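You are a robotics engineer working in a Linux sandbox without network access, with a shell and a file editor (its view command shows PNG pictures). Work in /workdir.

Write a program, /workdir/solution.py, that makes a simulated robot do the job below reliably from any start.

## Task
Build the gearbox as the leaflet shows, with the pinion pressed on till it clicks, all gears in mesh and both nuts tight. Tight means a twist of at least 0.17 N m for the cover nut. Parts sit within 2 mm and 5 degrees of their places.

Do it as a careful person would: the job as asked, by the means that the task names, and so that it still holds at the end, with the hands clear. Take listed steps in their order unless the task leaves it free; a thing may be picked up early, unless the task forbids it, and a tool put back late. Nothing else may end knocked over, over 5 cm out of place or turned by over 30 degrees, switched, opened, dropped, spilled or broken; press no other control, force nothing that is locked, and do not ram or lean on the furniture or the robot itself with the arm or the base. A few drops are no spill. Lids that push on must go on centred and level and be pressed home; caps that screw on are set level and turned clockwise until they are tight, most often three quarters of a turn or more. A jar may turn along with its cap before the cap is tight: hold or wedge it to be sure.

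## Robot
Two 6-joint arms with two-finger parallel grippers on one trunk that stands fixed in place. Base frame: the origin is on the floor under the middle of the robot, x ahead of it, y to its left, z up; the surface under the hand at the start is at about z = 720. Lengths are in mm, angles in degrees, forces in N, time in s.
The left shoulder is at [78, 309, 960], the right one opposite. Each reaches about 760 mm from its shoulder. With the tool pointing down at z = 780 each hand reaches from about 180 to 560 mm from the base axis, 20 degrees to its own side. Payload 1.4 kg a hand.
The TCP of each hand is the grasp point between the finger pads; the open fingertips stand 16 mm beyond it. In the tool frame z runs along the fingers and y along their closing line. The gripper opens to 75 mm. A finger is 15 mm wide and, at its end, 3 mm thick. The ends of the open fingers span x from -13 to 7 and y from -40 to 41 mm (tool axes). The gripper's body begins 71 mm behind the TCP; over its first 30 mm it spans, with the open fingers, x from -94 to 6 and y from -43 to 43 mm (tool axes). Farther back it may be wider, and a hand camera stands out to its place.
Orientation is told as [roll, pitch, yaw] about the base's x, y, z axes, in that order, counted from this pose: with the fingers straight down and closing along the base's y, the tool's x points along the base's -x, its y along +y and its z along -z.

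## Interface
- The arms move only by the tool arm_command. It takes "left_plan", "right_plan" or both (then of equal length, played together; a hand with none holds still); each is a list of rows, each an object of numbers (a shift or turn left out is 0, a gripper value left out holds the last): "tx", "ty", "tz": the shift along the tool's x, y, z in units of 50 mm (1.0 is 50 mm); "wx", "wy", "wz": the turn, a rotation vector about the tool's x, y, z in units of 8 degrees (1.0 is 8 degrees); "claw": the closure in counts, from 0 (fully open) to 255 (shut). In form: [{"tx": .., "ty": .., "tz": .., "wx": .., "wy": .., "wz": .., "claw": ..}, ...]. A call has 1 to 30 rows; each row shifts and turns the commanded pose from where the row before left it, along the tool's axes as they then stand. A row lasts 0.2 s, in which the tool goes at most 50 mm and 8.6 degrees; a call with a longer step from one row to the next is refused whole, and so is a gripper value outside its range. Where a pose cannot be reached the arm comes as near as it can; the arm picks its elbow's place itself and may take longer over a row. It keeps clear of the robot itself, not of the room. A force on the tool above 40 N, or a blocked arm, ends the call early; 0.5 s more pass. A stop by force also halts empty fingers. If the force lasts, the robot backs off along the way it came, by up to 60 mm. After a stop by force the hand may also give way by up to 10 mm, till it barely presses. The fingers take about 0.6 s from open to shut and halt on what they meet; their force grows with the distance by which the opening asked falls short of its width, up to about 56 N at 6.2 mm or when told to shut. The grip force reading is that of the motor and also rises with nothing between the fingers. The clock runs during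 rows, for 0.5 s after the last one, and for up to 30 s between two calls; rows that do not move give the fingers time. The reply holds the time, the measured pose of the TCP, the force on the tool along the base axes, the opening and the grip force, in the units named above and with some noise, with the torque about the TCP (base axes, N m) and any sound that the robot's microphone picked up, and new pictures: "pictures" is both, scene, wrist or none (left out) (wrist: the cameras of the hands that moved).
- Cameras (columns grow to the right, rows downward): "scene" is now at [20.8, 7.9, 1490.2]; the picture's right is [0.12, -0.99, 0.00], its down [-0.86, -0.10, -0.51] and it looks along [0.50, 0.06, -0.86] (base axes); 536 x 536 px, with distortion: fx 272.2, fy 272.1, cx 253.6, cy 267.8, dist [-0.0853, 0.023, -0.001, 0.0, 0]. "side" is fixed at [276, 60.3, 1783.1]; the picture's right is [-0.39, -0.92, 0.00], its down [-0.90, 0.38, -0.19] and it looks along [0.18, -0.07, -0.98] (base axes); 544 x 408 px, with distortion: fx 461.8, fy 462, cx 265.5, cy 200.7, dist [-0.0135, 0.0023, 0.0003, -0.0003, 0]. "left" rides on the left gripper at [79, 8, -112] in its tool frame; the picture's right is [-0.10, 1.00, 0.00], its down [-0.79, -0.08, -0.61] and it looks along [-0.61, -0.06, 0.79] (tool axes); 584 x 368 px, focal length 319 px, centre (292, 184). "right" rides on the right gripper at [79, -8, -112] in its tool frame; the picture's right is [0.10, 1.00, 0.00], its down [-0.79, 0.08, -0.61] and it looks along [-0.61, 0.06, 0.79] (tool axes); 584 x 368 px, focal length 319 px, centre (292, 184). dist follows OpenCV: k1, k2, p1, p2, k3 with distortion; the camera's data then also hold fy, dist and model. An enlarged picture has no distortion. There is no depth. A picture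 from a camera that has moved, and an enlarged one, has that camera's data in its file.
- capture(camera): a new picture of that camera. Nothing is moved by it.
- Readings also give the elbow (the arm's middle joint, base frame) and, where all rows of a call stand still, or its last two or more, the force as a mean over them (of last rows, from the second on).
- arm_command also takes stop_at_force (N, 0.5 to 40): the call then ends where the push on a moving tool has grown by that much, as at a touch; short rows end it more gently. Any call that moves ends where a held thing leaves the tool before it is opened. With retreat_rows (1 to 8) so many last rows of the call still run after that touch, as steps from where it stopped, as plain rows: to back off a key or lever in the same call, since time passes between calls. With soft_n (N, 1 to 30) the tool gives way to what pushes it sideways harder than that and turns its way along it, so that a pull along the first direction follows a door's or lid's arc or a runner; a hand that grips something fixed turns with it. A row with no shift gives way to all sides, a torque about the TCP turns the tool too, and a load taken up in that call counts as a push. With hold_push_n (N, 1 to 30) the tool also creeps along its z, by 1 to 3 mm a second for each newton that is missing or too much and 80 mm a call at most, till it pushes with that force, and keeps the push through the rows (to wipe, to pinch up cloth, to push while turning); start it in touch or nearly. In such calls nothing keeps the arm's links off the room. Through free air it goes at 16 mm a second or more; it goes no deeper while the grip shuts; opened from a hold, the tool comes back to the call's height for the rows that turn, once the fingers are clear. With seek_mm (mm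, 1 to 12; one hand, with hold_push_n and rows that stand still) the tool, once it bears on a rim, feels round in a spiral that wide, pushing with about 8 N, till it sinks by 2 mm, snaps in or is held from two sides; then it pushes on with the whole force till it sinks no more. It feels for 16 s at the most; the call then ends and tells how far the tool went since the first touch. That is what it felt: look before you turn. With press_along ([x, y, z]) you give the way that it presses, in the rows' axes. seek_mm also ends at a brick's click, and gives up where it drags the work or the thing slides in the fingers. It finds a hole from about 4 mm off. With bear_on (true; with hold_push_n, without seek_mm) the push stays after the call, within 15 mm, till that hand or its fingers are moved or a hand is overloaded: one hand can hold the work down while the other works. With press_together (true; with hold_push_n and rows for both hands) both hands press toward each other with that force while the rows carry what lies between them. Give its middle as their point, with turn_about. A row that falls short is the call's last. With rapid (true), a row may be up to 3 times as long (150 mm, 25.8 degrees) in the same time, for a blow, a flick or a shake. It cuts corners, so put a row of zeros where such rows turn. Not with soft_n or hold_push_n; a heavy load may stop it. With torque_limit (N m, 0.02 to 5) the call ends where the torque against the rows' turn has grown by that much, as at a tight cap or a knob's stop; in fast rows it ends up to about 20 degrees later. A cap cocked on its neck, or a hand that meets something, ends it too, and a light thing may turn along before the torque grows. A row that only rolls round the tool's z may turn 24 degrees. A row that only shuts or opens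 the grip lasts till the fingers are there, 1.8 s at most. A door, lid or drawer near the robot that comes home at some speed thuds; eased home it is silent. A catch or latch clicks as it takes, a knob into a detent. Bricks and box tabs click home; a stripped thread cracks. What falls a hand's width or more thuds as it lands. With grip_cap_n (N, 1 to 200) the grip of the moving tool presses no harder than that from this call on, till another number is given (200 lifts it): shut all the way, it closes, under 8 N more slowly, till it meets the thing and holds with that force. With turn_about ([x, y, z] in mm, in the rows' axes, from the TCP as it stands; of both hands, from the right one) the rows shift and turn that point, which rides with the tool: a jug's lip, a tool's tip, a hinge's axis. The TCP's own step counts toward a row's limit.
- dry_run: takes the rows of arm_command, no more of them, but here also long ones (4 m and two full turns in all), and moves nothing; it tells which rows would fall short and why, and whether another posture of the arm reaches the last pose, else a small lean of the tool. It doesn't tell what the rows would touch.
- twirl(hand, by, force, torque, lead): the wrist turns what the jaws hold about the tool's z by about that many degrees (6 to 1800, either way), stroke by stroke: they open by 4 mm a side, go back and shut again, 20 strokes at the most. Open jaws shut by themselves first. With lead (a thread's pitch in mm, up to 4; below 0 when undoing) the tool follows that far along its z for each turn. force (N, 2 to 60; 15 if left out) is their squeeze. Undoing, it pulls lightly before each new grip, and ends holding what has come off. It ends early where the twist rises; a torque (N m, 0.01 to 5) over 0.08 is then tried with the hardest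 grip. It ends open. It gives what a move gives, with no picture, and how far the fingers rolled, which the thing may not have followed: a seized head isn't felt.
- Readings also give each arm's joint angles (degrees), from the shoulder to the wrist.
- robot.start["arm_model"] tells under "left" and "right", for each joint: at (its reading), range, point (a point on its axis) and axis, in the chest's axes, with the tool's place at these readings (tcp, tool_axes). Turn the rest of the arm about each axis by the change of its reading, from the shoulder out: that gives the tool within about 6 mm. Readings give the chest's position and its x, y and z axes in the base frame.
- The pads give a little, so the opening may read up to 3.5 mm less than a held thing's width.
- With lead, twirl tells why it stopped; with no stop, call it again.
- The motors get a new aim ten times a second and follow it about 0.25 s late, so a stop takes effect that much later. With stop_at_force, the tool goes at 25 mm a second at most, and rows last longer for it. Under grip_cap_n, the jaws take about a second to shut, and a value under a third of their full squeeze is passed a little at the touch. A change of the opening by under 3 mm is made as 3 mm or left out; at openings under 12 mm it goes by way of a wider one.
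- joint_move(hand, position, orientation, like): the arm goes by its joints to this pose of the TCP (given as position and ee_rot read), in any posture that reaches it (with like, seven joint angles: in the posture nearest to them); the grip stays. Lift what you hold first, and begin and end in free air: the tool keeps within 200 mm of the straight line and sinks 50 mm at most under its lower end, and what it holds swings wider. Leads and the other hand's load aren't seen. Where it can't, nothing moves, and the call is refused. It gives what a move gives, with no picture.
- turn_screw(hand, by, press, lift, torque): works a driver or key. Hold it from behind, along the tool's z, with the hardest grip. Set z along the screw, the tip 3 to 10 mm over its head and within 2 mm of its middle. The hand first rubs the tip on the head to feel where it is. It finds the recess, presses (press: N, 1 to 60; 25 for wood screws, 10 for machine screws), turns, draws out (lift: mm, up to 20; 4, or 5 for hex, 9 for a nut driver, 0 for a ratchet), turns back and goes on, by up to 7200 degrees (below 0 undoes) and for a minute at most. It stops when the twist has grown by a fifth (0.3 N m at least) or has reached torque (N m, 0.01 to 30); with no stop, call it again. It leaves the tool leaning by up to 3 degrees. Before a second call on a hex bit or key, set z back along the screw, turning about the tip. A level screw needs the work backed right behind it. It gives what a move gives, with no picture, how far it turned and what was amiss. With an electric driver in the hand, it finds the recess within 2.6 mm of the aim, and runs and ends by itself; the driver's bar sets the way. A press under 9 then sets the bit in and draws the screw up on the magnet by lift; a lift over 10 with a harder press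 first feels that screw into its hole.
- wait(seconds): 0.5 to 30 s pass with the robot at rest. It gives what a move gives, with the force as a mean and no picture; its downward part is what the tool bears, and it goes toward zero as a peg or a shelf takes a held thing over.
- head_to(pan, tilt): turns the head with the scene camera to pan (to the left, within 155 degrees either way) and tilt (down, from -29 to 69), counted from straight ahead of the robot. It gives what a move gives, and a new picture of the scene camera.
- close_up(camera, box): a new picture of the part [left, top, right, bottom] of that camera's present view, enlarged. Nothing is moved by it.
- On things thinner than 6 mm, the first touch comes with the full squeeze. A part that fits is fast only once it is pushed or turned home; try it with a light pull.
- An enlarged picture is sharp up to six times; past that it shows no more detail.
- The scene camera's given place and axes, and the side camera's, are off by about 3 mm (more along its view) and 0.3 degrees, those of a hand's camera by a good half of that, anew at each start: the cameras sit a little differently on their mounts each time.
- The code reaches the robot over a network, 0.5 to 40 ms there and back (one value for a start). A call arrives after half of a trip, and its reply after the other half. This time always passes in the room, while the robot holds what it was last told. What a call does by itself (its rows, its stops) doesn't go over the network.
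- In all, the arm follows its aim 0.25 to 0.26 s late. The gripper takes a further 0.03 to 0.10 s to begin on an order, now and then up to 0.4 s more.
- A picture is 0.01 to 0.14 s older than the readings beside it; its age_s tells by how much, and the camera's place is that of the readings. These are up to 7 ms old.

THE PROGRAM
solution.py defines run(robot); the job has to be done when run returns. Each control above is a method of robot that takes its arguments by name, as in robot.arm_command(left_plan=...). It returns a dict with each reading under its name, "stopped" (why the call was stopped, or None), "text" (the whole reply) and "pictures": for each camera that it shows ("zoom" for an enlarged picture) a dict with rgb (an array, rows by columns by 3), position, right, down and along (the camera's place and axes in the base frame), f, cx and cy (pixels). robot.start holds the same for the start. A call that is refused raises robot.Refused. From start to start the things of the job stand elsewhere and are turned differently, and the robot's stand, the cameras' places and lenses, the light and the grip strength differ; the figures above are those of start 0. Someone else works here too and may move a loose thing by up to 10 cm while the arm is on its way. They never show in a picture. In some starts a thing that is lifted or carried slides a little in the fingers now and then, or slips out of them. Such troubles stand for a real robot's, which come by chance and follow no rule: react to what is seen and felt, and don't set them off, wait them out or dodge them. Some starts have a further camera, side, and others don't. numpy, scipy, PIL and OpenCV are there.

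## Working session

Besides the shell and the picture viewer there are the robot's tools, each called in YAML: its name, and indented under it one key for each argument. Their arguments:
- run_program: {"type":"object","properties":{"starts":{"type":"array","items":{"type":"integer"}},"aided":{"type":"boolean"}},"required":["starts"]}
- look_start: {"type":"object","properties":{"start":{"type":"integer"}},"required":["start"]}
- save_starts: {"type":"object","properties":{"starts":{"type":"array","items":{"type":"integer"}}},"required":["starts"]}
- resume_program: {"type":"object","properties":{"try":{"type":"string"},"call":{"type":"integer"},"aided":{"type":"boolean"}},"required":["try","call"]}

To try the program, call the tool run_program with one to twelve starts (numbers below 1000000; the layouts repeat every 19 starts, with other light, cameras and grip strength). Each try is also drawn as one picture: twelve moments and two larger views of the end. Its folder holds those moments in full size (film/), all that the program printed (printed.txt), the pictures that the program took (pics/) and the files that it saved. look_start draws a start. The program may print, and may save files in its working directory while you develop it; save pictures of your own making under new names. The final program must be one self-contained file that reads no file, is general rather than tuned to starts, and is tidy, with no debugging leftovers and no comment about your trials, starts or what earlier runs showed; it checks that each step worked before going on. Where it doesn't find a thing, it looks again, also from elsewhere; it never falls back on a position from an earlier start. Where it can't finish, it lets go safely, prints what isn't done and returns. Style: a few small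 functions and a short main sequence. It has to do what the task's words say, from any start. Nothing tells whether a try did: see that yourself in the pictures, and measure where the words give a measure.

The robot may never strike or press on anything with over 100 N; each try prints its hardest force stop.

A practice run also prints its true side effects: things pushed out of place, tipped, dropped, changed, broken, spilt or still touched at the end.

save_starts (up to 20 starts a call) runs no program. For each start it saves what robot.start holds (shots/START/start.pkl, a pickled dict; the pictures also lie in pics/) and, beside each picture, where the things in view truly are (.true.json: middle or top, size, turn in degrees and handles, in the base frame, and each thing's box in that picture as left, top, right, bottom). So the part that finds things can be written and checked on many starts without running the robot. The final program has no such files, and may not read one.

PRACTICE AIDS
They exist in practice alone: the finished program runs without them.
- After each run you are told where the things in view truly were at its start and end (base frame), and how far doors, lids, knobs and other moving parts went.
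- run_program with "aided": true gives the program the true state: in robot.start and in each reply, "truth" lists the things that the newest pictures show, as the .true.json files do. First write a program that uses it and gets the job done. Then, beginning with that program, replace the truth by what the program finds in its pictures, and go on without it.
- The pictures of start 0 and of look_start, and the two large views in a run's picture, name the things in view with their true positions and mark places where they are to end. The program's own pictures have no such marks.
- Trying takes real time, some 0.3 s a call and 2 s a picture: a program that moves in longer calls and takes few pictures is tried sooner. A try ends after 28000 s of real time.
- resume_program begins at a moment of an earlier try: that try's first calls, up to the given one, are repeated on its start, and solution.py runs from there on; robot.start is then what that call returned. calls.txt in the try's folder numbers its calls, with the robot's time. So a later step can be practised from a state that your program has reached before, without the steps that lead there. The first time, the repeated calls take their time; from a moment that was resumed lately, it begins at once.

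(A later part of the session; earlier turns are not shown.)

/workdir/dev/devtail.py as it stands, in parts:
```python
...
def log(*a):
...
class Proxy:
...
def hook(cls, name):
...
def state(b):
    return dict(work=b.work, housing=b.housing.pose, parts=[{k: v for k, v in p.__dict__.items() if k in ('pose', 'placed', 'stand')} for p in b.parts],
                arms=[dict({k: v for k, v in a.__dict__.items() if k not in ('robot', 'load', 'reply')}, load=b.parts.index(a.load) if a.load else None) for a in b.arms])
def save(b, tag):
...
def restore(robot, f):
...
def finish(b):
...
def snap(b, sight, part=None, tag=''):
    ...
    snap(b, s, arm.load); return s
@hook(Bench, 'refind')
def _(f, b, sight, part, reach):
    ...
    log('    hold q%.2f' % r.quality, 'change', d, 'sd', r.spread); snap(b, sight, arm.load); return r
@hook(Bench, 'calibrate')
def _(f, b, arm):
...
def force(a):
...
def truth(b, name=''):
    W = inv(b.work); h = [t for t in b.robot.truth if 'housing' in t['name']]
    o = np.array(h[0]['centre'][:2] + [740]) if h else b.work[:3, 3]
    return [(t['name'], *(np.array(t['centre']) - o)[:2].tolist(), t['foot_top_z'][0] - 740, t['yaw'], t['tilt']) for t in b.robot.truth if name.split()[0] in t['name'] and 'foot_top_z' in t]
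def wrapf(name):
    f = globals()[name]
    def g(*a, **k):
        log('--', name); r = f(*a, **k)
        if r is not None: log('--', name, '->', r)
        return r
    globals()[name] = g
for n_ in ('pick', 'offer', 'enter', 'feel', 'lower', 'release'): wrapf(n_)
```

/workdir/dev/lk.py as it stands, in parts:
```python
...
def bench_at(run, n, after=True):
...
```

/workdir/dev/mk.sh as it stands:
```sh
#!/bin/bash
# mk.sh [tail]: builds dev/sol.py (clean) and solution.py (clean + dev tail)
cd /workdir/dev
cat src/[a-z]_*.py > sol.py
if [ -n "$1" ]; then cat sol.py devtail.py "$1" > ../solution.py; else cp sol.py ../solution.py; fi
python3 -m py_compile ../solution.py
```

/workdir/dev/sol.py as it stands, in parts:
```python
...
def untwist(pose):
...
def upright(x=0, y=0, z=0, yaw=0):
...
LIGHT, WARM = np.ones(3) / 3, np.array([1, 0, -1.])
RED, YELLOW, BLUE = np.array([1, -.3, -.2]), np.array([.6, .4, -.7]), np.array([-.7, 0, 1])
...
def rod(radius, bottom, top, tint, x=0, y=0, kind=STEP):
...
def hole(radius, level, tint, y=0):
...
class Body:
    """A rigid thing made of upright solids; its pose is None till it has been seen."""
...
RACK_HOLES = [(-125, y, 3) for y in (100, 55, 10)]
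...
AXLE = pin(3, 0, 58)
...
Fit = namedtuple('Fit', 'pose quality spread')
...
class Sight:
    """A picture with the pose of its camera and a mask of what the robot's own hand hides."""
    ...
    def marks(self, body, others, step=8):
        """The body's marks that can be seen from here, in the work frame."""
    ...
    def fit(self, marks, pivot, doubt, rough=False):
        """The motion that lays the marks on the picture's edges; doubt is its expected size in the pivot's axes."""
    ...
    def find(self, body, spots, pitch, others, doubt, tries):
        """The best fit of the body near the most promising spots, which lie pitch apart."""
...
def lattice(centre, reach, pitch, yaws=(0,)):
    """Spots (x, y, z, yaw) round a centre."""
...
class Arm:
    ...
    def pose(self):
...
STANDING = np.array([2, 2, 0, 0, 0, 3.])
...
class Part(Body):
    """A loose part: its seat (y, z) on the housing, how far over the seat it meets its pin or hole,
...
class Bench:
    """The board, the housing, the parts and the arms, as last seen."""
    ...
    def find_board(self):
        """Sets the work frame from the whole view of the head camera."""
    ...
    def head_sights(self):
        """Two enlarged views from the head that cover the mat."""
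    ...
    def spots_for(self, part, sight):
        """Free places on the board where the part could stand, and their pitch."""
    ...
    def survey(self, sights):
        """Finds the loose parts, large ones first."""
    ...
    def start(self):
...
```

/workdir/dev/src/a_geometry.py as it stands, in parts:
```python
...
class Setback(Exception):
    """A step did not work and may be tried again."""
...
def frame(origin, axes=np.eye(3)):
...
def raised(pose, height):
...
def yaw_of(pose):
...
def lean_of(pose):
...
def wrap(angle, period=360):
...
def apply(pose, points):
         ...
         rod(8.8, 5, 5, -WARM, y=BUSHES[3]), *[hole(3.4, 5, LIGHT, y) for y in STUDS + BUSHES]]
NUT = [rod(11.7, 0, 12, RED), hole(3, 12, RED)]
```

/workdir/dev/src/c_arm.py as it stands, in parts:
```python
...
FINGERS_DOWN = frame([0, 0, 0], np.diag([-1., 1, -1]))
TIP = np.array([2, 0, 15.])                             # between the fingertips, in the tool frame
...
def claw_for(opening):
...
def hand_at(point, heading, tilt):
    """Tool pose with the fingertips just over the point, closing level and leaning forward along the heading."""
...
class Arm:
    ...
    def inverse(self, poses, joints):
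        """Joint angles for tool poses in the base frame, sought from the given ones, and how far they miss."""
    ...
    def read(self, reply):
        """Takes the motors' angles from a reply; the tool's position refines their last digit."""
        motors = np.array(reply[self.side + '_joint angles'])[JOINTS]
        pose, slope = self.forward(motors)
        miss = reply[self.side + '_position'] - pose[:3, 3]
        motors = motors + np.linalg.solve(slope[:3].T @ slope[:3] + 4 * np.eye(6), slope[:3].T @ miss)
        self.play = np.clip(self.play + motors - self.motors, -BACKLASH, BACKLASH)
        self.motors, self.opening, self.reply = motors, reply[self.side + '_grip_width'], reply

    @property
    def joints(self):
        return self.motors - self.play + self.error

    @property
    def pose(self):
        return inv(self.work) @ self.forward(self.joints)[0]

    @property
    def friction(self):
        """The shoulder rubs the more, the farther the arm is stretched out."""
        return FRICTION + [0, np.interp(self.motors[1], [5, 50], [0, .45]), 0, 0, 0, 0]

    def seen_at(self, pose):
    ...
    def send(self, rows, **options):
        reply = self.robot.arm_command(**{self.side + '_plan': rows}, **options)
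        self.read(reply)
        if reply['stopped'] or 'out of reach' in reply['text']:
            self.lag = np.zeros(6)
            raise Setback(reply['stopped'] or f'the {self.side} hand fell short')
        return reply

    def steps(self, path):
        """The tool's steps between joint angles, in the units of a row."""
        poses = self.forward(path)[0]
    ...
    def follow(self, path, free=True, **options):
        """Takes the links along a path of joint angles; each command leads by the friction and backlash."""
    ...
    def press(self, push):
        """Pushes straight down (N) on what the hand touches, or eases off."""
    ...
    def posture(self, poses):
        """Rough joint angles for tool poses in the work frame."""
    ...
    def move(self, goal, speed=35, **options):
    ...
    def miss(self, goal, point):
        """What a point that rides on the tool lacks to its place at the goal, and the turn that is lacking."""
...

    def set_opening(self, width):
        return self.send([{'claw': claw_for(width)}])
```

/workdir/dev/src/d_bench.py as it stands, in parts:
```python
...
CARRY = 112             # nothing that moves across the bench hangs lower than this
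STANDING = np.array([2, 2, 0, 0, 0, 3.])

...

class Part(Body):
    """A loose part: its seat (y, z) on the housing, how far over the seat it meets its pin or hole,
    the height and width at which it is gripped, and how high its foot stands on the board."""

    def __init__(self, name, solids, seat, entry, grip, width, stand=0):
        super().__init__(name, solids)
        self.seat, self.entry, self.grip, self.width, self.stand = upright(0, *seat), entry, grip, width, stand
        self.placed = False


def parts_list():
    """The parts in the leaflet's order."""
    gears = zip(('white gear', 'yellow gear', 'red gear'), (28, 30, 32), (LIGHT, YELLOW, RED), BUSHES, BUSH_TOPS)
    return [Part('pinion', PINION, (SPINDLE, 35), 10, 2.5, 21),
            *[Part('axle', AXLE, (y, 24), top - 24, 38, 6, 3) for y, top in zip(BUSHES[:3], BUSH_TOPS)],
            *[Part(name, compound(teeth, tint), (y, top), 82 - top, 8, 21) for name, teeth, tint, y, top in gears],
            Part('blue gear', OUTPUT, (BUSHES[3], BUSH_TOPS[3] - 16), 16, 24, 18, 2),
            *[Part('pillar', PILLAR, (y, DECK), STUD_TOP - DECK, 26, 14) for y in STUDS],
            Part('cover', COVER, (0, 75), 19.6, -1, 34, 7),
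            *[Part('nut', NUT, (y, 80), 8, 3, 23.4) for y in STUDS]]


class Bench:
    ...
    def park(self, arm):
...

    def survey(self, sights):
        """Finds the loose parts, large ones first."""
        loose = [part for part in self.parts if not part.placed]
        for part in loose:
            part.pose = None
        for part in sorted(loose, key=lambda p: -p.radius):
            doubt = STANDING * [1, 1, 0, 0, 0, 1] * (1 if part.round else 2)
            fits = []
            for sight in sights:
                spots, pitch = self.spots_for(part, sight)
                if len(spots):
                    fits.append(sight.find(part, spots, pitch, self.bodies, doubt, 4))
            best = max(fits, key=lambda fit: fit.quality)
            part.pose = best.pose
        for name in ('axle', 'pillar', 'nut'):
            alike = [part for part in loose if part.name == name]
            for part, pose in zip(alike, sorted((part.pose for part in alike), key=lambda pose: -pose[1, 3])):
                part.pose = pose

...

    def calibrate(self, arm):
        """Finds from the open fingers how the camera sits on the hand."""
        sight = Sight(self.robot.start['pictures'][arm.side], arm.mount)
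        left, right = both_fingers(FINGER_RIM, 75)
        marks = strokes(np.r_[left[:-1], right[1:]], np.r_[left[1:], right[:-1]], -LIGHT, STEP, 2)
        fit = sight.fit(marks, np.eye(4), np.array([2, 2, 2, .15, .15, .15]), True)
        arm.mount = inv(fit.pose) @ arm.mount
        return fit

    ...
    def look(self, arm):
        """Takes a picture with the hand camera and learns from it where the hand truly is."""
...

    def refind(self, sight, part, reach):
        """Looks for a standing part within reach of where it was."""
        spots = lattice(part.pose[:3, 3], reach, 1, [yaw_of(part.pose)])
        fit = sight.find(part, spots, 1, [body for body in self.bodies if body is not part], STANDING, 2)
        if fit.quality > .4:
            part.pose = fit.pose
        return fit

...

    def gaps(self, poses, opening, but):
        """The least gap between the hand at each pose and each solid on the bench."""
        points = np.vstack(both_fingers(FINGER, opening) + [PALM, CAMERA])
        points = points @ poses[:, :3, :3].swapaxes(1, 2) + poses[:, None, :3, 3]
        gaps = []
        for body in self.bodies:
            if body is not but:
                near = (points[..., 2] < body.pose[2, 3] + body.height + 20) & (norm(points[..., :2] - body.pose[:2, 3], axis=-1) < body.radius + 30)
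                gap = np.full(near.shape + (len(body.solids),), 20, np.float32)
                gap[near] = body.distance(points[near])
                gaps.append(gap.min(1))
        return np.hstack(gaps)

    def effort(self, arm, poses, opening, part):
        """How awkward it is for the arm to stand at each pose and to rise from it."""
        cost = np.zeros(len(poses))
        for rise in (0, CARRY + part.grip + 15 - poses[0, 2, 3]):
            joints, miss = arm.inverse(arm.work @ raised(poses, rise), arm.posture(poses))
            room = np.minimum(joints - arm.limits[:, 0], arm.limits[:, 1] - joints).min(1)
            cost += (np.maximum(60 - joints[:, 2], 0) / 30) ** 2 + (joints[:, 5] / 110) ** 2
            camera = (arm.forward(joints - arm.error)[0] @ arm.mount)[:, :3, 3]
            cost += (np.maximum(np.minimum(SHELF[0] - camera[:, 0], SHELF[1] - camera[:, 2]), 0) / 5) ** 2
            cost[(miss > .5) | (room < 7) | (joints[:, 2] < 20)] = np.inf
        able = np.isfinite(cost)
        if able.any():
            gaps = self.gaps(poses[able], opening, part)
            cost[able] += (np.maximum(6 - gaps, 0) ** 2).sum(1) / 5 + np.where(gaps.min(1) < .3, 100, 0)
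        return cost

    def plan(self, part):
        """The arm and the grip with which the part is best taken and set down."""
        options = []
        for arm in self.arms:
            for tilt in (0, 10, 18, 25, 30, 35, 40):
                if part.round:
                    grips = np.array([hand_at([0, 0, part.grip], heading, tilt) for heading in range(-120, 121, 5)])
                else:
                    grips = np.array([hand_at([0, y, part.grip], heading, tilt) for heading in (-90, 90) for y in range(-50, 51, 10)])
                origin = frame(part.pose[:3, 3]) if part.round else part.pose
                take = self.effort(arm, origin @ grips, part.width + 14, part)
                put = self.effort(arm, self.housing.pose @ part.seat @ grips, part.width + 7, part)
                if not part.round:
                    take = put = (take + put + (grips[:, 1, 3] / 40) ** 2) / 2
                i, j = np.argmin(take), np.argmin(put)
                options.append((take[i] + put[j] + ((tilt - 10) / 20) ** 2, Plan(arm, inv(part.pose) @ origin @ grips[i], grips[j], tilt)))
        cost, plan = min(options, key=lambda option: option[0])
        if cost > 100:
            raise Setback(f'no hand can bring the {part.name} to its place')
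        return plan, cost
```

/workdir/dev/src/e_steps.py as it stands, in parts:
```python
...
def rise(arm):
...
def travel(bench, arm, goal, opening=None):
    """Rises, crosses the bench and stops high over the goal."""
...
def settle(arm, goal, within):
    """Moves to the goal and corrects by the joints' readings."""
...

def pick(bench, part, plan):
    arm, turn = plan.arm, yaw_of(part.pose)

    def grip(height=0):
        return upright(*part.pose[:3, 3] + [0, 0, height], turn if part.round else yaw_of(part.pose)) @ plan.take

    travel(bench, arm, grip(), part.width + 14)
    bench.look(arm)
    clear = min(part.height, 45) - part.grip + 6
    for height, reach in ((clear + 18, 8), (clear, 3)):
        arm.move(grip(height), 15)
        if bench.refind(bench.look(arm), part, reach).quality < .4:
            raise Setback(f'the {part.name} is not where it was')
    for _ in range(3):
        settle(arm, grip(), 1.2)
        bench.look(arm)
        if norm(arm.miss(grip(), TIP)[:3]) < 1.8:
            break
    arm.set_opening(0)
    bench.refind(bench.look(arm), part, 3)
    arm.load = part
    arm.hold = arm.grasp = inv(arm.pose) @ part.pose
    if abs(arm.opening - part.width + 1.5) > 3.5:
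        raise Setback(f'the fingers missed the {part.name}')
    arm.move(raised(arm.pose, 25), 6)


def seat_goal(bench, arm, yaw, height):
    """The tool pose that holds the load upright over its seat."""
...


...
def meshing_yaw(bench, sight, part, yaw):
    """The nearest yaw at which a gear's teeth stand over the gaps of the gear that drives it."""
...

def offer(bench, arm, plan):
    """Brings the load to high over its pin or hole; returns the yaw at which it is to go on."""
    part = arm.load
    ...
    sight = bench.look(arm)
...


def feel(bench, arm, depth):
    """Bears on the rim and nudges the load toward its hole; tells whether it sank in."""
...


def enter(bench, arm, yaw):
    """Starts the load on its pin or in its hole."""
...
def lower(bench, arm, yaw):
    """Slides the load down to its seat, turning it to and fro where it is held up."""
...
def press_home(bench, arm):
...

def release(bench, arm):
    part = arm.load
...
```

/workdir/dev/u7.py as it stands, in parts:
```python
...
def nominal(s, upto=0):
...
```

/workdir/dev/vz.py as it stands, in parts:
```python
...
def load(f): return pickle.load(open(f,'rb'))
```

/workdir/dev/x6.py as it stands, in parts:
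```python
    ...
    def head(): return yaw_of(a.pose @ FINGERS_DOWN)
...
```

```bash
cd /workdir/dev; grep TRUTH ../runs/016_start12/dev.log | tail -4 | cut -c1-300; cat u3.py; python3 - <<'E'
import sys; sys.path.insert(0,'/workdir/dev')
from lk import *
for n,i in ((40,1),(42,1),(51,1),(53,1),(82,2),(91,2),(100,2),(102,2),(127,3),(129,3),(127,2),(129,2),(82,1),(102,1)):
    b,a,s,_=bench_at('016_start12',n); p=Part('axle',AXLE,(0,0),0,0,0); p.pose=upright(*RACK_HOLES[i-1])
    oth=[x for x in b.bodies if norm(x.pose[:2,3]-p.pose[:2,3])>8]
    m=s.marks(p,oth); f=s.fit(m,p.pose,np.array([.3,.3,0,0,0,0])); print(n,i,len(m),round(f.quality,2),untwist(f.pose@p.pose)[:2].round(1))
for sol in ([rod(11.7, 0, 12, RED), hole(3, 12, RED)],[rod(11.7, 1.8, 12, RED), hole(3, 12, RED)],[rod(11.7, 1.8, 12, RED), hole(3, 12, LIGHT)],[rod(11.7, 1.8, 12, np.array([1.5,-.6,-.6])), hole(3, 12, RED)]):
  out=[]
  for n,z in ((399,5.6),(411,4.6),(436,3.2),(456,1.8),(474,.4)):
    b,a,s,_=bench_at('022_start12',n); p=b.parts[11]; q=Body('nut',sol,b.housing.pose@p.seat@upright(z=z))
    m=s.marks(q,[x for x in b.bodies if x is not p]); f=s.fit(m,q.pose,np.array([.2,.2,1.5,0,0,0]),True); out.append((len(m),round(f.quality,2),round((f.pose@q.pose)[2,3]-80-z,2)))
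  print(out)
E
```

```text
TRUTH [('blue output gear', 0.0, -59.0, 41.0, -59.0, 0)]
TRUTH [('cover pillar', 0.0, 97.0, 34.0, -110.0, 0), ('cover pillar', -45.0, -262.0, 0.0, -90.0, 0)]
TRUTH [('cover pillar', 0.0, 97.0, 34.0, -110.0, 0), ('cover pillar', 0.0, -98.0, 34.0, -16.0, 0)]
TRUTH [('cover pillar', 0.0, 97.0, 34.0, -110.0, 0), ('cover pillar', 0.0, -98.0, 34.0, -16.0, 0), ('bearing cover', 0.0, 1.0, 75.0, -90.0, 0), ('cover nut', -135.0, 255.0, 0.0, -90.0, 0), ('cover nut', -135.0, 195.0, 0.0, -90.0, 0)]
from sol import *
from vz import *
import time,sys
np.set_printoptions(precision=1,suppress=True,linewidth=160)
class R: pass
ims=[]
for s in map(int,sys.argv[1:]):
    r=R();r.start=load(f'../shots/{s}/start.pkl');P=load(f'../runs/007_start{s}/head.pkl')
    r.close_up=lambda **k:dict(pictures=dict(zoom=P.pop(0)))
    b=Bench(r);f=b.find_board();t=time.time();S=b.head_sights();b.survey(S);print(s,time.time()-t)
    print(' | '.join('%s %s %s'%(p.name[:4],untwist(p.pose)[[0,1,5]],[round(float(f.quality),2) for f in p.fits]) for p in b.parts))
    ims+=[overlay(x,[x.marks(q,b.bodies) for q in b.bodies]) for x in S]
sheet(ims[:4],2)
40 1 50 0.84 [-124.9   99.8]
42 1 50 0.76 [-125.    99.8]
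51 1 50 0.82 [-124.8   99.8]
53 1 50 0.64 [-125.    99.8]
82 2 50 0.51 [-125.    54.8]
91 2 50 0.68 [-125.    54.9]
100 2 50 0.57 [-125.    54.8]
102 2 50 0.65 [-125.1   54.8]
127 3 50 0.65 [-124.9   10.2]
129 3 50 0.66 [-125.    10.1]
127 2 6 0 [-125.   55.]
129 2 0 0 [-125.   55.]
82 1 50 0.12 [-125.  100.]
102 1 50 0.13 [-125.1  100. ]
[(57, np.float64(0.45), np.float64(-1.12)), (57, np.float64(0.45), np.float64(-0.96)), (57, np.float64(0.42), np.float64(-0.52)), (57, np.float64(0.41), np.float64(-0.03)), (57, np.float64(0.44), np.float64(-0.07))]
[(46, np.float64(0.54), np.float64(-1.11)), (46, np.float64(0.53), np.float64(-0.96)), (46, np.float64(0.5), np.float64(-0.52)), (46, np.float64(0.49), np.float64(-0.02)), (46, np.float64(0.53), np.float64(-0.07))]
[(46, np.float64(0.56), np.float64(-1.02)), (46, np.float64(0.55), np.float64(-0.83)), (46, np.float64(0.54), np.float64(-0.37)), (46, np.float64(0.54), np.float64(0.07)), (46, np.float64(0.53), np.float64(0.0))]
[(46, np.float64(0.72), np.float64(-1.24)), (46, np.float64(0.7), np.float64(-1.07)), (46, np.float64(0.66), np.float64(-0.77)), (46, np.float64(0.64), np.float64(-0.08)), (46, np.float64(0.68), np.float64(-0.18))]
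```

```bash
cd /workdir/dev; cp -r src src_v1; cat > u3.py <<'E'
import sys,time; sys.path.insert(0,'/workdir/dev')
from lk import *
from vz import load
np.set_printoptions(precision=1,suppress=True,linewidth=160)
for s in map(int,sys.argv[1:]):
    r=types.SimpleNamespace(start=load(f'../shots/{s}/start.pkl'));P=load(f'../runs/007_start{s}/head.pkl')
    r.close_up=lambda **k:dict(pictures=dict(zoom=P.pop(0)))
    b=Bench(r);t=time.time();f=b.find_board();t1=time.time();S=b.head_sights();t2=time.time();b.survey(S);print(s,'board q%.2f'%f.quality,'t',round(t1-t,1),round(t2-t1,1),round(time.time()-t2,1))
    out=[]
    for p in b.parts:
        doubt = STANDING * [1, 1, 0, 0, 0, 1] * (1 if p.round else 2)
        tq=max(x.fit(x.marks(p,b.bodies),p.pose,doubt*.2).quality for x in S); fq=0
        for x in S:
            spots,pitch=b.spots_for(p,x)
            if len(spots): fq=max(fq,x.find(p,spots,pitch,b.bodies,doubt,4).quality)
        out.append('%s %.2f/%.2f'%(p.name[:4],tq,fq))
    print(' | '.join(out))
E
python3 u3.py 1 3 4 7 11 15
```

```text
1 board q0.96 t 2.7 0.3 19.8
pini 0.81/0.39 | axle 0.87/0.00 | axle 0.79/0.00 | axle 0.86/0.00 | whit 0.88/0.12 | yell 0.80/0.04 | red  0.74/0.06 | blue 0.72/0.13 | pill 0.84/0.33 | pill 0.82/0.33 | cove 0.86/0.21 | nut 0.71/0.25 | nut 0.69/0.25
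3 board q0.95 t 2.6 0.2 19.2
pini 0.68/0.44 | axle 0.85/0.00 | axle 0.77/0.00 | axle 0.81/0.00 | whit 0.81/0.10 | yell 0.70/0.05 | red  0.67/0.10 | blue 0.64/0.10 | pill 0.80/0.38 | pill 0.82/0.38 | cove 0.74/0.19 | nut 0.64/0.27 | nut 0.64/0.27
4 board q0.97 t 2.4 0.2 20.4
pini 0.83/0.35 | axle 0.83/0.00 | axle 0.86/0.00 | axle 0.84/0.00 | whit 0.85/0.09 | yell 0.80/0.06 | red  0.76/0.06 | blue 0.72/0.11 | pill 0.81/0.34 | pill 0.82/0.34 | cove 0.89/0.20 | nut 0.75/0.20 | nut 0.74/0.20
7 board q0.95 t 2.6 0.3 19.5
pini 0.79/0.40 | axle 0.80/0.00 | axle 0.71/0.00 | axle 0.86/0.00 | whit 0.84/0.12 | yell 0.75/0.08 | red  0.77/0.08 | blue 0.62/0.10 | pill 0.81/0.37 | pill 0.77/0.37 | cove 0.80/0.21 | nut 0.67/0.55 | nut 0.68/0.55
11 board q0.95 t 2.5 0.2 19.8
pini 0.79/0.37 | axle 0.86/0.00 | axle 0.73/0.00 | axle 0.82/0.00 | whit 0.84/0.09 | yell 0.77/0.06 | red  0.73/0.06 | blue 0.68/0.09 | pill 0.78/0.37 | pill 0.80/0.37 | cove 0.81/0.21 | nut 0.71/0.17 | nut 0.66/0.17
15 board q0.95 t 2.8 0.3 20.6
pini 0.76/0.36 | axle 0.90/0.00 | axle 0.86/0.00 | axle 0.91/0.00 | whit 0.81/0.11 | yell 0.72/0.08 | red  0.71/0.07 | blue 0.70/0.12 | pill 0.88/0.36 | pill 0.86/0.36 | cove 0.87/0.25 | nut 0.68/0.49 | nut 0.69/0.49
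```

```bash
cd /workdir/dev; python3 - <<'E'
def sub(f, old, new):
    s=open(f).read(); assert s.count(old)==1,(f,old,s.count(old)); open(f,'w').write(s.replace(old,new))
def between(f, a, b, new):
    s=open(f).read(); i=s.index(a); j=s.index(b,i) if b else len(s); open(f,'w').write(s[:i]+new+s[j:])
sub('src/a_geometry.py',"NUT = [rod(11.7, 0, 12, RED), hole(3, 12, RED)]","NUT = [rod(11.7, 1.8, 12, 1.4 * RED), hole(3, 12, LIGHT)]")
f='src/c_arm.py'
sub(f,"""            raise Setback(reply['stopped'] or f'the {self.side} hand fell short')
        return reply
""","""            raise Setback(reply['stopped'] or f'the {self.side} hand fell short')
        if self.load and not self.holding:
            raise Setback(f'the {self.load.name} is no longer in the fingers')
        return reply
""")
sub(f,"""    @property
    def friction(self):""","""    @property
    def holding(self):
        return self.load is not None and -3.5 < self.opening - self.load.width < 2

    @property
    def friction(self):""")
between(f,"    def set_opening(",None,'''    def set_opening(self, width):
        aim = self.motors + self.lag
        self.send([{'claw': claw_for(width)}])
        self.lag = aim - self.motors


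''')
f='src/d_bench.py'
between(f,"STANDING = ","class Part","""TILTS = 0, 10, 18, 25, 30, 35, 40
STANDING = np.array([2, 2, 0, 0, 0, 3.])        # how a thing that rests on the board may be off


""")
between(f,"        self.placed = False\n","def parts_list",'''        self.placed = False
        self.failed = []        # headings at which a hand has tried in vain

    @property
    def stance(self):
        """The pose, less a round part's turn about its own axis."""
        return frame(self.pose[:3, 3]) if self.round else self.pose

    @property
    def racked(self):
        return self.name == 'axle' and norm(self.pose[:3, 3] - RACK_HOLES, axis=1).min() < 3


''')
between(f,"    def survey(","    def calibrate(",'''    def seek(self, part, sights):
        """Looks for a part all over the board."""
        best = Fit(None, .5, None)
        for sight in sights:
            spots, pitch = self.spots_for(part, sight)
            if len(spots):
                fit = sight.find(part, spots, pitch, self.bodies, STANDING * pitch / 2, 4)
                best = max(best, fit, key=lambda fit: fit.quality)
        part.pose = best.pose

    def survey(self):
        """Checks from the head that each loose part is where it was, and seeks the others, large ones first."""
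        for arm in self.arms:
            self.park(arm)
        sights = self.head_sights()
        loose = [part for part in self.parts if not part.placed]
        for part in loose:
            if part.pose is not None and not any(self.refind(sight, part, 2, .5) for sight in sights):
                part.pose = None
        for part in sorted(loose, key=lambda part: -part.radius):
            if part.pose is None:
                self.seek(part, sights)
        for name in ('axle', 'pillar', 'nut'):
            alike = [part for part in loose if part.name == name]
            poses = sorted((part.pose for part in alike), key=lambda pose: np.inf if pose is None else -pose[1, 3])
            for part, pose in zip(alike, poses):
                part.pose = pose

    def set_up(self):
        for arm in self.arms:
            self.calibrate(arm)
            self.park(arm)
        self.find_board()
        for arm in self.arms:
            arm.work = self.work
        self.survey()

''')
between(f,"    def refind(","    def gaps(",'''    def refind(self, sight, part, reach, least=.4):
        """Looks for a resting part within reach of where it was; tells whether it is there."""
        if part.racked:
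            reach = .2
        spots = lattice(part.pose[:3, 3], int(reach), 1, [yaw_of(part.pose)])
        others = [body for body in self.bodies if body is not part]
        fit = sight.find(part, spots, 1, others, np.minimum(STANDING, [reach, reach, 0, 0, 0, 3]), 2)
        if fit.quality > least:
            part.pose = fit.pose
        return fit.quality > least

    def height_of(self, sight, part):
        """How high over its seat a part stands on its pin or in its hole."""
        part.pose = raised(self.housing.pose @ part.seat, part.pose[2, 3] - part.seat[2, 3]) @ upright(yaw=yaw_of(part.pose))
        fit = sight.fit(sight.marks(part, self.bodies), part.pose, np.array([.3, .3, 1.5, 0, 0, 2]), True)
        if fit.quality < .3:
            raise Setback(f'the {part.name} is not at its place')
        part.pose = fit.pose @ part.pose
        return part.pose[2, 3] - part.seat[2, 3]

    def check_hold(self, sight, arm):
        """Measures how the part sits in the fingers now: about as it was gripped, unless it has slid."""
        part, pose = arm.load, arm.pose
        arm.hold = arm.grasp
        pivot = upright(*apply(pose, TIP), yaw_of(pose @ FINGERS_DOWN))
        marks = sight.marks(part, self.bodies)
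        fit, slid = (sight.fit(marks, pivot, np.array(doubt), True) for doubt in ([.5, .3, .5, .2, 1, 1], [1.5, .4, 4, .3, 5, 2]))
        if slid.quality > max(fit.quality + .1, .35):
            arm.hold = arm.grasp = inv(pose) @ slid.pose @ part.pose
        elif fit.quality > .3:
            arm.hold = inv(pose) @ fit.pose @ part.pose
        return fit, slid

''')
between(f,"    def plan(",None,'''    def setting_effort(self, arm, part, hold):
        """The yaws at which a part that is held so can go on, and the effort of each; a nut needs room to turn on."""
        yaws = np.arange(-180, 180, 5) if part.round else [0]
        poses = np.array([self.housing.pose @ part.seat @ upright(yaw=yaw) @ inv(hold) for yaw in yaws])
        cost = self.effort(arm, poses, part.width + 7, part)
        if part.name == 'nut':
            cost = np.max([np.roll(cost, steps) for steps in range(11)], 0)
        return yaws, cost

    def plan(self, part):
        """The arm and the grip, counted from the part's stance, with which it is best taken and set down."""
        if part.pose is None:
            raise Setback(f'the {part.name} is nowhere to be seen')
        options = []
        for arm in self.arms:
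            for tilt in TILTS:
                if part.round:
                    grips = np.array([hand_at([0, 0, part.grip], heading, tilt) for heading in range(-120, 121, 5)])
                    put = self.setting_effort(arm, part, inv(grips[0]))[1].min()
                else:
                    grips = np.array([hand_at([0, y, part.grip], heading, tilt) for heading in (-90, 90) for y in range(-50, 51, 10)])
                    put = self.effort(arm, self.housing.pose @ part.seat @ grips, part.width + 7, part) + (grips[:, 1, 3] / 40) ** 2
                cost = self.effort(arm, part.stance @ grips, part.width + 14, part) + put + ((tilt - 10) / 20) ** 2
                options.append((cost.min(), arm, grips[np.argmin(cost)]))
        cost, arm, grip = min(options, key=lambda option: option[0])
        if cost > 100:
            raise Setback(f'no hand can bring the {part.name} to its place')
        return arm, grip

    def plan_strokes(self, nut):
        """The arm that turns a nut best, its pose where a stroke begins, and the angle of a stroke."""
        options, headings = [], np.arange(150, -151, -5)
        for arm in self.arms:
            for tilt in TILTS:
                poses = np.array([self.housing.pose @ nut.seat @ hand_at([0, 0, nut.grip], heading, tilt) for heading in headings])
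                easy = np.r_[False, self.effort(arm, poses, nut.width + 12, nut) < 3, False]
                for first, end in np.flatnonzero(np.diff(easy)).reshape(-1, 2):
                    angle = min(headings[first] - headings[end - 1], 200)
                    options.append((angle - 1.5 * abs(tilt - 10), arm, poses[first], angle))
        if not options:
            raise Setback('no hand can turn the nut')
        return max(options, key=lambda option: option[0])[1:]


''')
sub(f,"            cost += (np.maximum(60 - joints[:, 2], 0) / 30) ** 2 + (joints[:, 5] / 110) ** 2\n","            cost += (np.maximum(60 - joints[:, 2], 0) / 30) ** 2 + (joints[:, 5] / 110) ** 2\n")
sub(f,"        cost = np.zeros(len(poses))\n","""        cost = np.zeros(len(poses))
        for heading in part.failed:
            cost += 2 * np.exp(-(wrap(np.degrees(np.arctan2(-poses[:, 0, 1], poses[:, 1, 1])) - heading) / 25) ** 2)
""")
f='src/e_steps.py'
between(f,"def pick(","def seat_goal(",'''def pick(bench, part):
    """Takes a part from where it rests; returns the arm that holds it."""
    arm, grip = bench.plan(part)
    travel(bench, arm, part.stance @ grip, part.width + 14)
    bench.look(arm)
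    clear = min(part.height, 45) - part.grip + 6
    for height, reach in ((clear + 18, 8), (clear, 3)):
        arm.move(raised(part.stance @ grip, height), 15)
        if not bench.refind(bench.look(arm), part, reach):
            raise Setback(f'the {part.name} is not where it was')
    for _ in range(3):
        settle(arm, part.stance @ grip, 1.2)
        bench.refind(bench.look(arm), part, 3)
        if norm(arm.miss(part.stance @ grip, TIP)[:3]) < 1.8:
            break
    arm.set_opening(0)
    bench.refind(bench.look(arm), part, 3)
    arm.load = part
    arm.hold = arm.grasp = inv(arm.pose) @ part.pose
    if not arm.holding:
        raise Setback(f'the fingers missed the {part.name}')
    arm.move(raised(arm.pose, 25), 6)
    return arm


''')
between(f,"def offer(","def feel(",'''def offer(bench, arm):
    """Brings the load to high over its pin or hole; returns the yaw at which it is to go on."""
    part = arm.load
    yaws, cost = bench.setting_effort(arm, part, arm.hold)
    yaw = yaws[np.argmin(cost)]
    travel(bench, arm, seat_goal(bench, arm, yaw, part.entry))
    sight = bench.look(arm)
    bench.check_hold(sight, arm)
    return meshing_yaw(bench, sight, part, yaw)


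''')
between(f,"def release(",None,'''def release(arm):
    part = arm.load
    arm.press(0)
    part.pose, arm.load = arm.pose @ arm.hold, None
    arm.set_opening(part.width + 7)
    arm.move(raised(arm.pose, 25), 6)


def put_on(bench, arm):
    """Sets the load in its place and checks that it stays there."""
    part = arm.load
    yaw = offer(bench, arm)
    enter(bench, arm, yaw)
    if part.name == 'nut':
        swing(bench, arm, part, arm.pose, -50, 5, free=False)
    else:
        lower(bench, arm, yaw)
    if part.name == 'pinion':
        press_home(bench, arm)
    release(arm)
    if bench.height_of(bench.look(arm), part) > (part.entry if part.name == 'nut' else 2.5):
        raise Setback(f'the {part.name} stands too high')
    part.placed = True


# ---------------------------------------------------------------- the nuts

PITCH = 1
SNUG, TIGHT = .15, .25      # N m


def swing(bench, arm, nut, pose, angle, pace, **options):
    """Turns the hand from the pose about the nut's stud, along the thread, at pace degrees a row."""
    stud = bench.housing.pose @ nut.seat
    turns = np.linspace(0, angle, int(abs(angle) / pace) + 2)[1:]
    poses = np.array([stud @ upright(z=PITCH * turn / 360, yaw=turn) @ inv(stud) @ pose for turn in turns])
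    return arm.follow(arm.inverse(arm.work @ poses, arm.posture(poses))[0], **options)


def meets_twist(bench, arm, nut, angle, pace, limit):
    """Turns the gripped nut clockwise; tells whether the twist rose to the limit on the way."""
    try:
        reply = swing(bench, arm, nut, arm.pose, -angle, pace, free=False, torque_limit=limit)
    except Setback as stop:
        if 'torque' not in str(stop):
            raise
        return True
    return reply[arm.side + '_torque'][2] > limit


def grip_nut(bench, arm, nut, start):
    """Shuts the fingers on a nut on its stud; returns how far it still has to go down."""
    height = bench.height_of(bench.look(arm), nut)
    if norm(arm.miss(raised(start, height), TIP)[:3]) > 2:
        settle(arm, raised(start, height), 1.5)
    arm.set_opening(0)
    if abs(arm.opening - nut.width) > 3:
        raise Setback('the fingers missed the nut')
    return height


def tighten(bench, nut):
    """Runs a nut down stroke by stroke, and with a fresh grip turns it slowly till it is tight."""
    arm, start, angle = bench.plan_strokes(nut)
    height, snug = nut.pose[2, 3] - nut.seat[2, 3], False
    travel(bench, arm, start, nut.width + 12)
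    for lift in (15, 0):
        bench.look(arm)
        arm.move(raised(start, height + lift), 8)
    for _ in range(int(1.5 * 360 * nut.entry / PITCH / angle)):
        height = grip_nut(bench, arm, nut, start)
        if snug and height < 2:
            nut.tight = snug = meets_twist(bench, arm, nut, 40, 2, TIGHT)
        else:
            snug = meets_twist(bench, arm, nut, angle, 7, SNUG)
        arm.press(0)
        arm.set_opening(nut.width + 12)
        if nut.tight:
            return arm.move(raised(arm.pose, 25), 6)
        back = wrap(yaw_of(start @ inv(arm.pose)) - 150) + 150
        stud = bench.housing.pose @ nut.seat
        swing(bench, arm, nut, stud @ upright(z=height - back / 180, yaw=-back) @ inv(stud) @ start, back, 7.5)
    raise Setback('the nut does not get tight')


''')
sub('src/d_bench.py',"        self.placed = False\n","        self.placed = self.tight = False\n")
open('src/f_main.py','w').write('''# ---------------------------------------------------------------- the job

def recover(bench, part):
    """Gets the hands clear after a setback and, unless the part is still held, sees anew where everything is."""
    for arm in bench.arms:
        if arm.load and not arm.holding:
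            arm.load.pose, arm.load = None, None
        if not arm.load and arm.opening < part.width + 5:
            arm.set_opening(part.width + 7)
        rise(arm)
    if not any(arm.load for arm in bench.arms):
        bench.survey()


def build_in(bench, part):
    """Does the leaflet's step for one part, trying again after a setback."""
    for attempt in range(6):
        try:
            if attempt:
                recover(bench, part)
            if not part.placed:
                put_on(bench, next((arm for arm in bench.arms if arm.load), None) or pick(bench, part))
            if part.name == 'nut':
                tighten(bench, part)
            return
        except Setback as setback:
            print(f'Setback with the {part.name}: {setback}.')
    raise Setback(f'the {part.name} could not be built in')


def run(robot):
    bench = Bench(robot)
    try:
        bench.set_up()
        for part in bench.parts:
            build_in(bench, part)
        print('The gearbox is built.')
    except Setback as setback:
        print(f'Not finished: {setback}.')
    for arm in bench.arms:
        rise(arm)
        bench.park(arm)
''')
f='devtail.py'
between(f,"@hook(Bench, 'refind')","@hook(Bench, 'calibrate')",'''@hook(Sight, 'find')
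def _(f, s, *a):
    r = f(s, *a); Sight.last = r; return r
@hook(Bench, 'refind')
def _(f, b, sight, part, *a):
    r = f(b, sight, part, *a); q = Sight.last; log('    refind', part.name, 'q%.2f' % q.quality, q.pose is not None and untwist(q.pose), '' if r else 'NOT THERE'); snap(b, sight, part); return r
@hook(Bench, 'height_of')
def _(f, b, sight, part):
    r = f(b, sight, part); log('    height', part.name, round(r, 2), near(b, part)); return r
@hook(Bench, 'seek')
def _(f, b, part, *a):
    r = f(b, part, *a); log('    seek', part.name, part.pose is not None and untwist(part.pose)); return r
@hook(Bench, 'head_sights')
def _(f, b):
    r = f(b); os.makedirs('lk', exist_ok=True); pickle.dump((state(b), r), open('lk/head_%03d.pkl' % b.robot.n, 'wb')); return r
@hook(Bench, 'plan')
def _(f, b, part):
    r = f(b, part); log('=====', part.name, r[0].side, 'tilt %.0f' % (180 - lean_of(r[1])), 'heading %.0f' % yaw_of(part.stance @ r[1] @ FINGERS_DOWN)); return r
@hook(Bench, 'plan_strokes')
def _(f, b, part):
    r = f(b, part); log('===== strokes', r[0].side, 'tilt %.0f' % (180 - lean_of(r[1])), 'heading %.0f' % yaw_of(r[1] @ FINGERS_DOWN), r[2]); return r
def near(b, part):
    t = [x for x in truth(b, part.name.split()[-1]) if part.pose is not None]
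    return min(t, key=lambda x: norm(np.array(x[1:4]) - part.pose[:3, 3]))[1:] if t else ''
@hook(Bench, 'check_hold')
def _(f, b, sight, arm):
    before, g = arm.pose @ arm.hold, arm.grasp; r = f(b, sight, arm); now = arm.pose @ arm.hold; d = untwist(now @ inv(before)); d[:3] = (now - before)[:3, 3]
    b.bodies; log('    hold q%.2f/%.2f' % (r[0].quality, r[1].quality), 'SLID' if g is not arm.grasp else '', 'change', d, 'mid', apply(now, [0, 0, arm.load.height / 2])[:2], 'foot %.1f lean %.1f' % (now[2, 3], lean_of(now)), 'true', near(b, arm.load)); snap(b, sight, arm.load); return r
''')
between(f,"def wrapf(",None,'''def wrapf(name):
    f = globals()[name]
    def g(*a, **k):
        b = a[0] if isinstance(a[0], Bench) else None
        log('--', name)
        if name in ('pick', 'put_on', 'tighten', 'recover'): save(b, name)
        try: r = f(*a, **k)
        except Setback as e:
            if not hasattr(e, 'told'): e.told = 1; log('SETBACK in', name, e)
            raise
        if name in ('offer', 'feel', 'meets_twist'): log('--', name, '->', r, *([force(a[1]), a[1].reply['stopped']] if name == 'meets_twist' else []))
        return r
    globals()[name] = g
for n_ in ('pick', 'offer', 'enter', 'feel', 'lower', 'release', 'put_on', 'tighten', 'recover', 'meets_twist'): wrapf(n_)
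clean_run = run
def run(robot):
    os.makedirs('st', exist_ok=True); pickle.dump(dict(robot.start), open('st/start.pkl', 'wb')); r = Proxy(robot)
    try: clean_run(r)
    finally: pickle.dump(r.calls, open('calls.pkl', 'wb'))
def go_on(robot, f):
    b = restore(robot, f)
    try:
        for p in b.parts:
            if not p.placed or (p.name == 'nut' and not p.tight): build_in(b, p)
        for a in b.arms: rise(a); b.park(a)
        print('done')
    except Setback as e: print(e)
    finally: finish(b)
''')
sub(f,"if k in ('pose', 'placed', 'stand')","if k in ('pose', 'placed', 'stand', 'tight', 'failed')")
sub(f,"pickle.dump((state(b), r), open","pickle.dump((state(b), [(np.uint8(x.image), x.camera, x.focal, x.centre) for x in r]), open")
sub(f,"name.split()[0] in t['name']","name.split()[0] in t['name'] and 'housing' not in t['name']")
E
echo "" > x0.py; ./mk.sh x0.py; grep -n "stopped" ../runs/*/calls.txt | head -3; python3 - <<'E'
import sys,time; sys.path.insert(0,'/workdir/dev')
from u7 import *
for s in (0,3,12):
    out=[]
    for i in range(13):
        b=nominal(s,i); p=b.parts[i]; t=time.time(); a,g=b.plan(p); y,c=b.setting_effort(a,p,inv(p.stance@g)@p.pose)
        out.append('%s %s t%.0f h%.0f/%.0f c%.1f %.1fs'%(p.name[:4],a.side[0],180-lean_of(g),yaw_of(p.stance@g@FINGERS_DOWN),wrap(y[np.argmin(c)]+yaw_of(g@FINGERS_DOWN)),c.min(),time.time()-t))
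        if p.name=='nut':
            p.pose=p.seat; a,st,an=b.plan_strokes(p); out.append('S %s t%.0f h%.0f %d'%(a.side[0],180-lean_of(st),yaw_of(st@FINGERS_DOWN),an))
    print(s,' | '.join(out))
E
```

```text
0 pini l t30 h-15/-80 c2.1 1.1s | axle l t30 h-30/-30 c0.0 1.2s | axle r t30 h45/30 c0.2 1.3s | axle r t25 h40/30 c0.4 1.4s | whit r t40 h15/80 c0.8 1.2s | yell l t30 h-5/-5 c0.9 1.0s | red  l t30 h-15/-30 c0.8 1.1s | blue r t25 h5/25 c0.0 1.0s | pill l t25 h-5/-25 c0.0 1.1s | pill r t25 h5/70 c0.7 1.1s | cove l t40 h-90/-90 c1.6 0.5s | nut l t25 h-10/0 c1.4 1.1s | S l t25 h40 125 | nut r t35 h55/45 c1.3 1.2s | S r t25 h90 135
3 pini l t25 h-5/-80 c2.2 1.4s | axle l t18 h-15/-20 c0.2 1.4s | axle l t25 h-25/-20 c0.0 1.5s | axle l t25 h-30/-25 c0.1 1.6s | whit l t35 h-40/-50 c0.2 1.5s | yell l t25 h5/-55 c0.2 1.3s | red  l t25 h0/-30 c0.1 1.3s | blue r t35 h15/35 c0.0 1.1s | pill l t18 h5/-15 c0.0 1.3s | pill r t35 h15/65 c0.2 1.4s | cove l t30 h-90/-90 c1.3 0.6s | nut l t18 h5/10 c1.4 1.4s | S l t10 h60 150 | nut l t30 h0/-5 c1.9 1.3s | S r t40 h90 115
12 pini l t10 h-20/-60 c1.6 1.9s | axle l t10 h-45/-40 c0.0 1.7s | axle l t10 h-50/-40 c0.0 1.7s | axle r t10 h55/40 c0.0 1.9s | whit r t10 h20/55 c0.0 2.1s | yell l t10 h-10/-75 c0.2 1.9s | red  l t10 h-20/-45 c0.0 1.8s | blue r t10 h5/35 c0.0 1.6s | pill l t10 h-10/-30 c0.0 1.6s | pill r t10 h5/80 c0.4 1.6s | cove l t18 h-90/-90 c0.4 0.6s | nut l t10 h-60/-5 c1.5 1.4s | S l t10 h65 190 | nut r t18 h65/55 c1.4 1.5s | S r t10 h130 200
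```

```bash
cd /workdir/dev; grep -h "open 0" ../runs/016_start*/dev.log | cut -c1-50 | tr '\n' ';'; sed -i 's/-3.5 < self.opening - self.load.width < 2/-4.5 < self.opening - self.load.width < 2/' src/c_arm.py; echo 'def run(robot): go_on(robot, "/workdir/runs/016_start12/st/placed_359.pkl")' > x7.py; ./mk.sh x7.py
```

```text
[16 42] open 0 -> 19.0 52.0 ;[60 113] open 0 -> 4.6 51.9 ;[105 208] open 0 -> 4.8 52.4 ;[132 246] open 0 -> 4.8 52.2 ;[167 285] open 0 -> 19.0 51.5 ;[196 325] open 0 -> 19.0 52.5 ;[227 364] open 0 -> 19.0 52.0 ;[258 405] open 0 -> 16.4 52.1 ;[285 440] open 0 -> 12.6 52.1 ;[315 479] open 0 -> 12.6 51.9 ;[342 518] open 0 -> 33.6 51.8 ;[18 42] open 0 -> 19.3 53.0 ;
```

resume_program:
  try: "016_start12"
  call: 359
  aided: true

```text
start 12: the program crashed; ended at 553 s after 12 calls; force stops 0; side effects: gb nut is still touched; picture: runs/024_start12/film.png
truly, at the start (base frame, mm): gear axle middle [272.0, 90.0, 772.0], turned -90.0 degrees; gear axle middle [272.0, 45.0, 772.0], turned -90.0 degrees; gear axle middle [272.0, 0.0, 772.0], turned -90.0 degrees; white gear middle [372.0, -185.0, 748.0], turned -90.0 degrees; yellow gear middle [452.0, 245.0, 748.0], turned -90.0 degrees; red gear middle [367.0, 180.0, 748.0], turned -90.0 degrees; blue output gear middle [457.0, -265.0, 769.0], turned -90.0 degrees; cover pillar middle [352.0, 252.0, 760.0], turned -90.0 degrees; cover pillar middle [352.0, -272.0, 760.0], turned -90.0 degrees; bearing cover middle [262.0, -185.0, 752.0], turned -90.0 degrees; motor pinion middle [462.0, 160.0, 746.0], turned -90.0 degrees; cover nut middle [262.0, 245.0, 746.0], turned -90.0 degrees; cover nut middle [262.0, 185.0, 746.0], turned -90.0 degrees; motor spindle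 middle [397.0, 62.0, 779.0], turned to 0.0 degrees (shut 0.0, open 360.0); motor housing middle [397.0, -10.0, 784.0], turned -90.0 degrees; grey work board middle [357.0, -10.0, 739.0], turned -90.0 degrees
truly, at the end (base frame, mm): white gear middle [397.0, 32.0, 784.0], turned -61.0 degrees; yellow gear middle [396.0, 0.0, 791.0], turned -115.0 degrees; red gear middle [397.0, -34.0, 798.0], turned -113.0 degrees; blue output gear middle [397.0, -68.0, 808.0], turned -59.0 degrees; bearing cover middle [397.0, -9.0, 820.0], turned -90.0 degrees; cover nut middle [262.0, 245.0, 746.0], turned -90.0 degrees; cover nut middle [262.0, 185.0, 746.0], turned -90.0 degrees; grey work board middle [357.0, -10.0, 739.0], turned -90.0 degrees; motor housing middle [397.0, -10.0, 784.0], turned -90.0 degrees
truly, parts that move: motor spindle turns from 0 (shut) to 360 (open) degrees: 0 at the start, 0 to 0 on the way, 0 at the end
Traceback (most recent call last):
  File "solution.py", line 1274, in run
    def run(robot): go_on(robot, "/workdir/runs/016_start12/st/placed_359.pkl")
                    ~~~~~^^^^^^^^^^^^^^^^^^^^^^^^^^^^^^^^^^^^^^^^^^^^^^^^^^^^^^
  File "solution.py", line 1269, in go_on
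    if not p.placed or (p.name == 'nut' and not p.tight): build_in(b, p)
                                                          ~~~~~~~~^^^^^^
  File "solution.py", line 1103, in build_in
    put_on(bench, next((arm for arm in bench.arms if arm.load), None) or pick(bench, part))
                                                                         ~~~~^^^^^^^^^^^^^
  File "solution.py", line 1252, in g
    try: r = f(*a, **k)
             ~^^^^^^^^^
  File "solution.py", line 907, in pick
    arm.set_opening(0)
    ~~~~~~~~~~~~~~~^^^
  File "solution.py", line 1154, in <lambda>
    setattr(cls, name, lambda self, *a, **k: g(f, self, *a, **k))
                                             ~^^^^^^^^^^^^^^^^^^
  File "solution.py", line 1228, in _
    r = f(a, w); log(stamp(a.robot), 'open', w, '->', a.opening, r[a.side + '_grip_force'], said(r)); return r
                                                                 ~^^^^^^^^^^^^^^^^^^^^^^^^
TypeError: 'NoneType' object is not subscriptable
```

```bash
cd /workdir/dev; sed -i "s/    r = f(a, w); log(stamp(a.robot), 'open', w/    f(a, w); r = a.reply; log(stamp(a.robot), 'open', w/" devtail.py; ./mk.sh x7.py; python3 -m pyflakes ../solution.py 2>&1 | head; cat ../runs/024_start12/dev.log | cut -c1-200
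```

```text
python3.13: No module named pyflakes
-- pick
[359 0] STATE pick
===== nut left tilt 10 heading -60
[360 543] move n10 want [-22.6  -45.95  56.88  -6.08   7.1    7.12] err [ 0.28 -0.62  0.14 -0.08 -0.43  0.68] mm [-0.62 -2.61  1.44] 
[361 543] look l q0.92 sd0.29 corr [ 1.3  -0.68 -9.2  -0.26 -0.54  0.03] tip [-134.39  251.43  103.99]
[362 545] move n7 want [ -0.21  12.02   7.49 -18.35   0.51  -0.66] err [ 0.21  0.41  0.12 -0.38  0.29  0.05] mm [-0.47  0.2  -1.69] 
[363 545] look l q0.97 sd0.19 corr [ 1.98 -0.43  2.83 -0.01 -0.08  0.02] tip [-133.62  254.75   39.  ]
    refind nut q0.88 [-135.06  255.05   -0.      0.      0.      0.81] 
[364 547] move n2 want [-0.19  4.02  1.98 -6.07 -0.3  -0.06] err [ 0.12 -0.01 -0.14 -0.09 -0.08  0.05] mm [ 1.19 -1.09  0.38] 
[365 547] look l q0.97 sd0.18 corr [ 0.01 -0.36  1.17  0.03  0.   -0.06] tip [-133.82  253.55   21.43]
    refind nut q0.91 [-135.11  255.     -0.     -0.      0.      1.42] 
[366 549] move n5 want [-0.2   4.03  1.22 -5.03  0.05 -0.07] err [-0.42 -0.24  0.03  0.57 -0.05 -0.53] mm [-1.09  2.1   0.73] 
[367 550] move n1 want [ 0.39  0.21  0.   -0.61  0.    0.5 ] err [ 0.06  0.25  0.06 -0.2   0.    0.5 ] mm [-0.87 -0.25 -0.97] 
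[368 551] move n1 want [ 0.   -0.22  0.    0.    0.12 -0.23] err [ 0.28 -0.46  0.24 -0.28  0.07 -0.27] mm [ 0.85 -0.95  0.99] 
[369 552] move n1 want [-0.21  0.29  0.    0.    0.    0.28] err [0.2  0.04 0.03 0.03 0.17 0.52] mm [-0.9  -0.27 -0.17] 
[370 552] look l q0.96 sd0.18 corr [ 0.58  0.17  0.87 -0.02 -0.02  0.01] tip [-135.35  254.9     5.38]
    refind nut q0.88 [-135.    254.89    0.      0.     -0.      0.85] 
```

resume_program:
  try: "016_start12"
  call: 359
  aided: true

```text
start 12: the program ran to its end; ended at 1194 s after 380 calls; force stops 0; side effects: none; picture: runs/025_start12/film.png
truly, at the start (base frame, mm): gear axle middle [272.0, 90.0, 772.0], turned -90.0 degrees; gear axle middle [272.0, 45.0, 772.0], turned -90.0 degrees; gear axle middle [272.0, 0.0, 772.0], turned -90.0 degrees; white gear middle [372.0, -185.0, 748.0], turned -90.0 degrees; yellow gear middle [452.0, 245.0, 748.0], turned -90.0 degrees; red gear middle [367.0, 180.0, 748.0], turned -90.0 degrees; blue output gear middle [457.0, -265.0, 769.0], turned -90.0 degrees; cover pillar middle [352.0, 252.0, 760.0], turned -90.0 degrees; cover pillar middle [352.0, -272.0, 760.0], turned -90.0 degrees; bearing cover middle [262.0, -185.0, 752.0], turned -90.0 degrees; motor pinion middle [462.0, 160.0, 746.0], turned -90.0 degrees; cover nut middle [262.0, 245.0, 746.0], turned -90.0 degrees; cover nut middle [262.0, 185.0, 746.0], turned -90.0 degrees; motor spindle middle [397.0, 62.0, 779.0], turned to 0.0 degrees (shut 0.0, open 360.0); motor housing middle [397.0, -10.0, 784.0], turned -90.0 degrees; grey work board middle [357.0, -10.0, 739.0], turned -90.0 degrees
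truly, at the end (base frame, mm): gear axle middle [397.0, 31.0, 793.0], turned -81.0 degrees; white gear middle [397.0, 31.0, 784.0], turned -62.0 degrees; yellow gear middle [397.0, -1.0, 791.0], turned -115.0 degrees; red gear middle [397.0, -34.0, 798.0], turned -114.0 degrees; blue output gear middle [397.0, -69.0, 808.0], turned -60.0 degrees; bearing cover middle [397.0, -10.0, 820.0], turned -90.0 degrees; motor pinion middle [397.0, 62.0, 781.0], turned -129.0 degrees; cover nut middle [397.0, 87.0, 826.0], turned -58.0 degrees; cover nut middle [397.0, -109.0, 826.0], turned -127.0 degrees
truly, parts that move: motor spindle turns from 0 (shut) to 360 (open) degrees: 0 at the start, 0 to 0 on the way, 0 at the end
done
```

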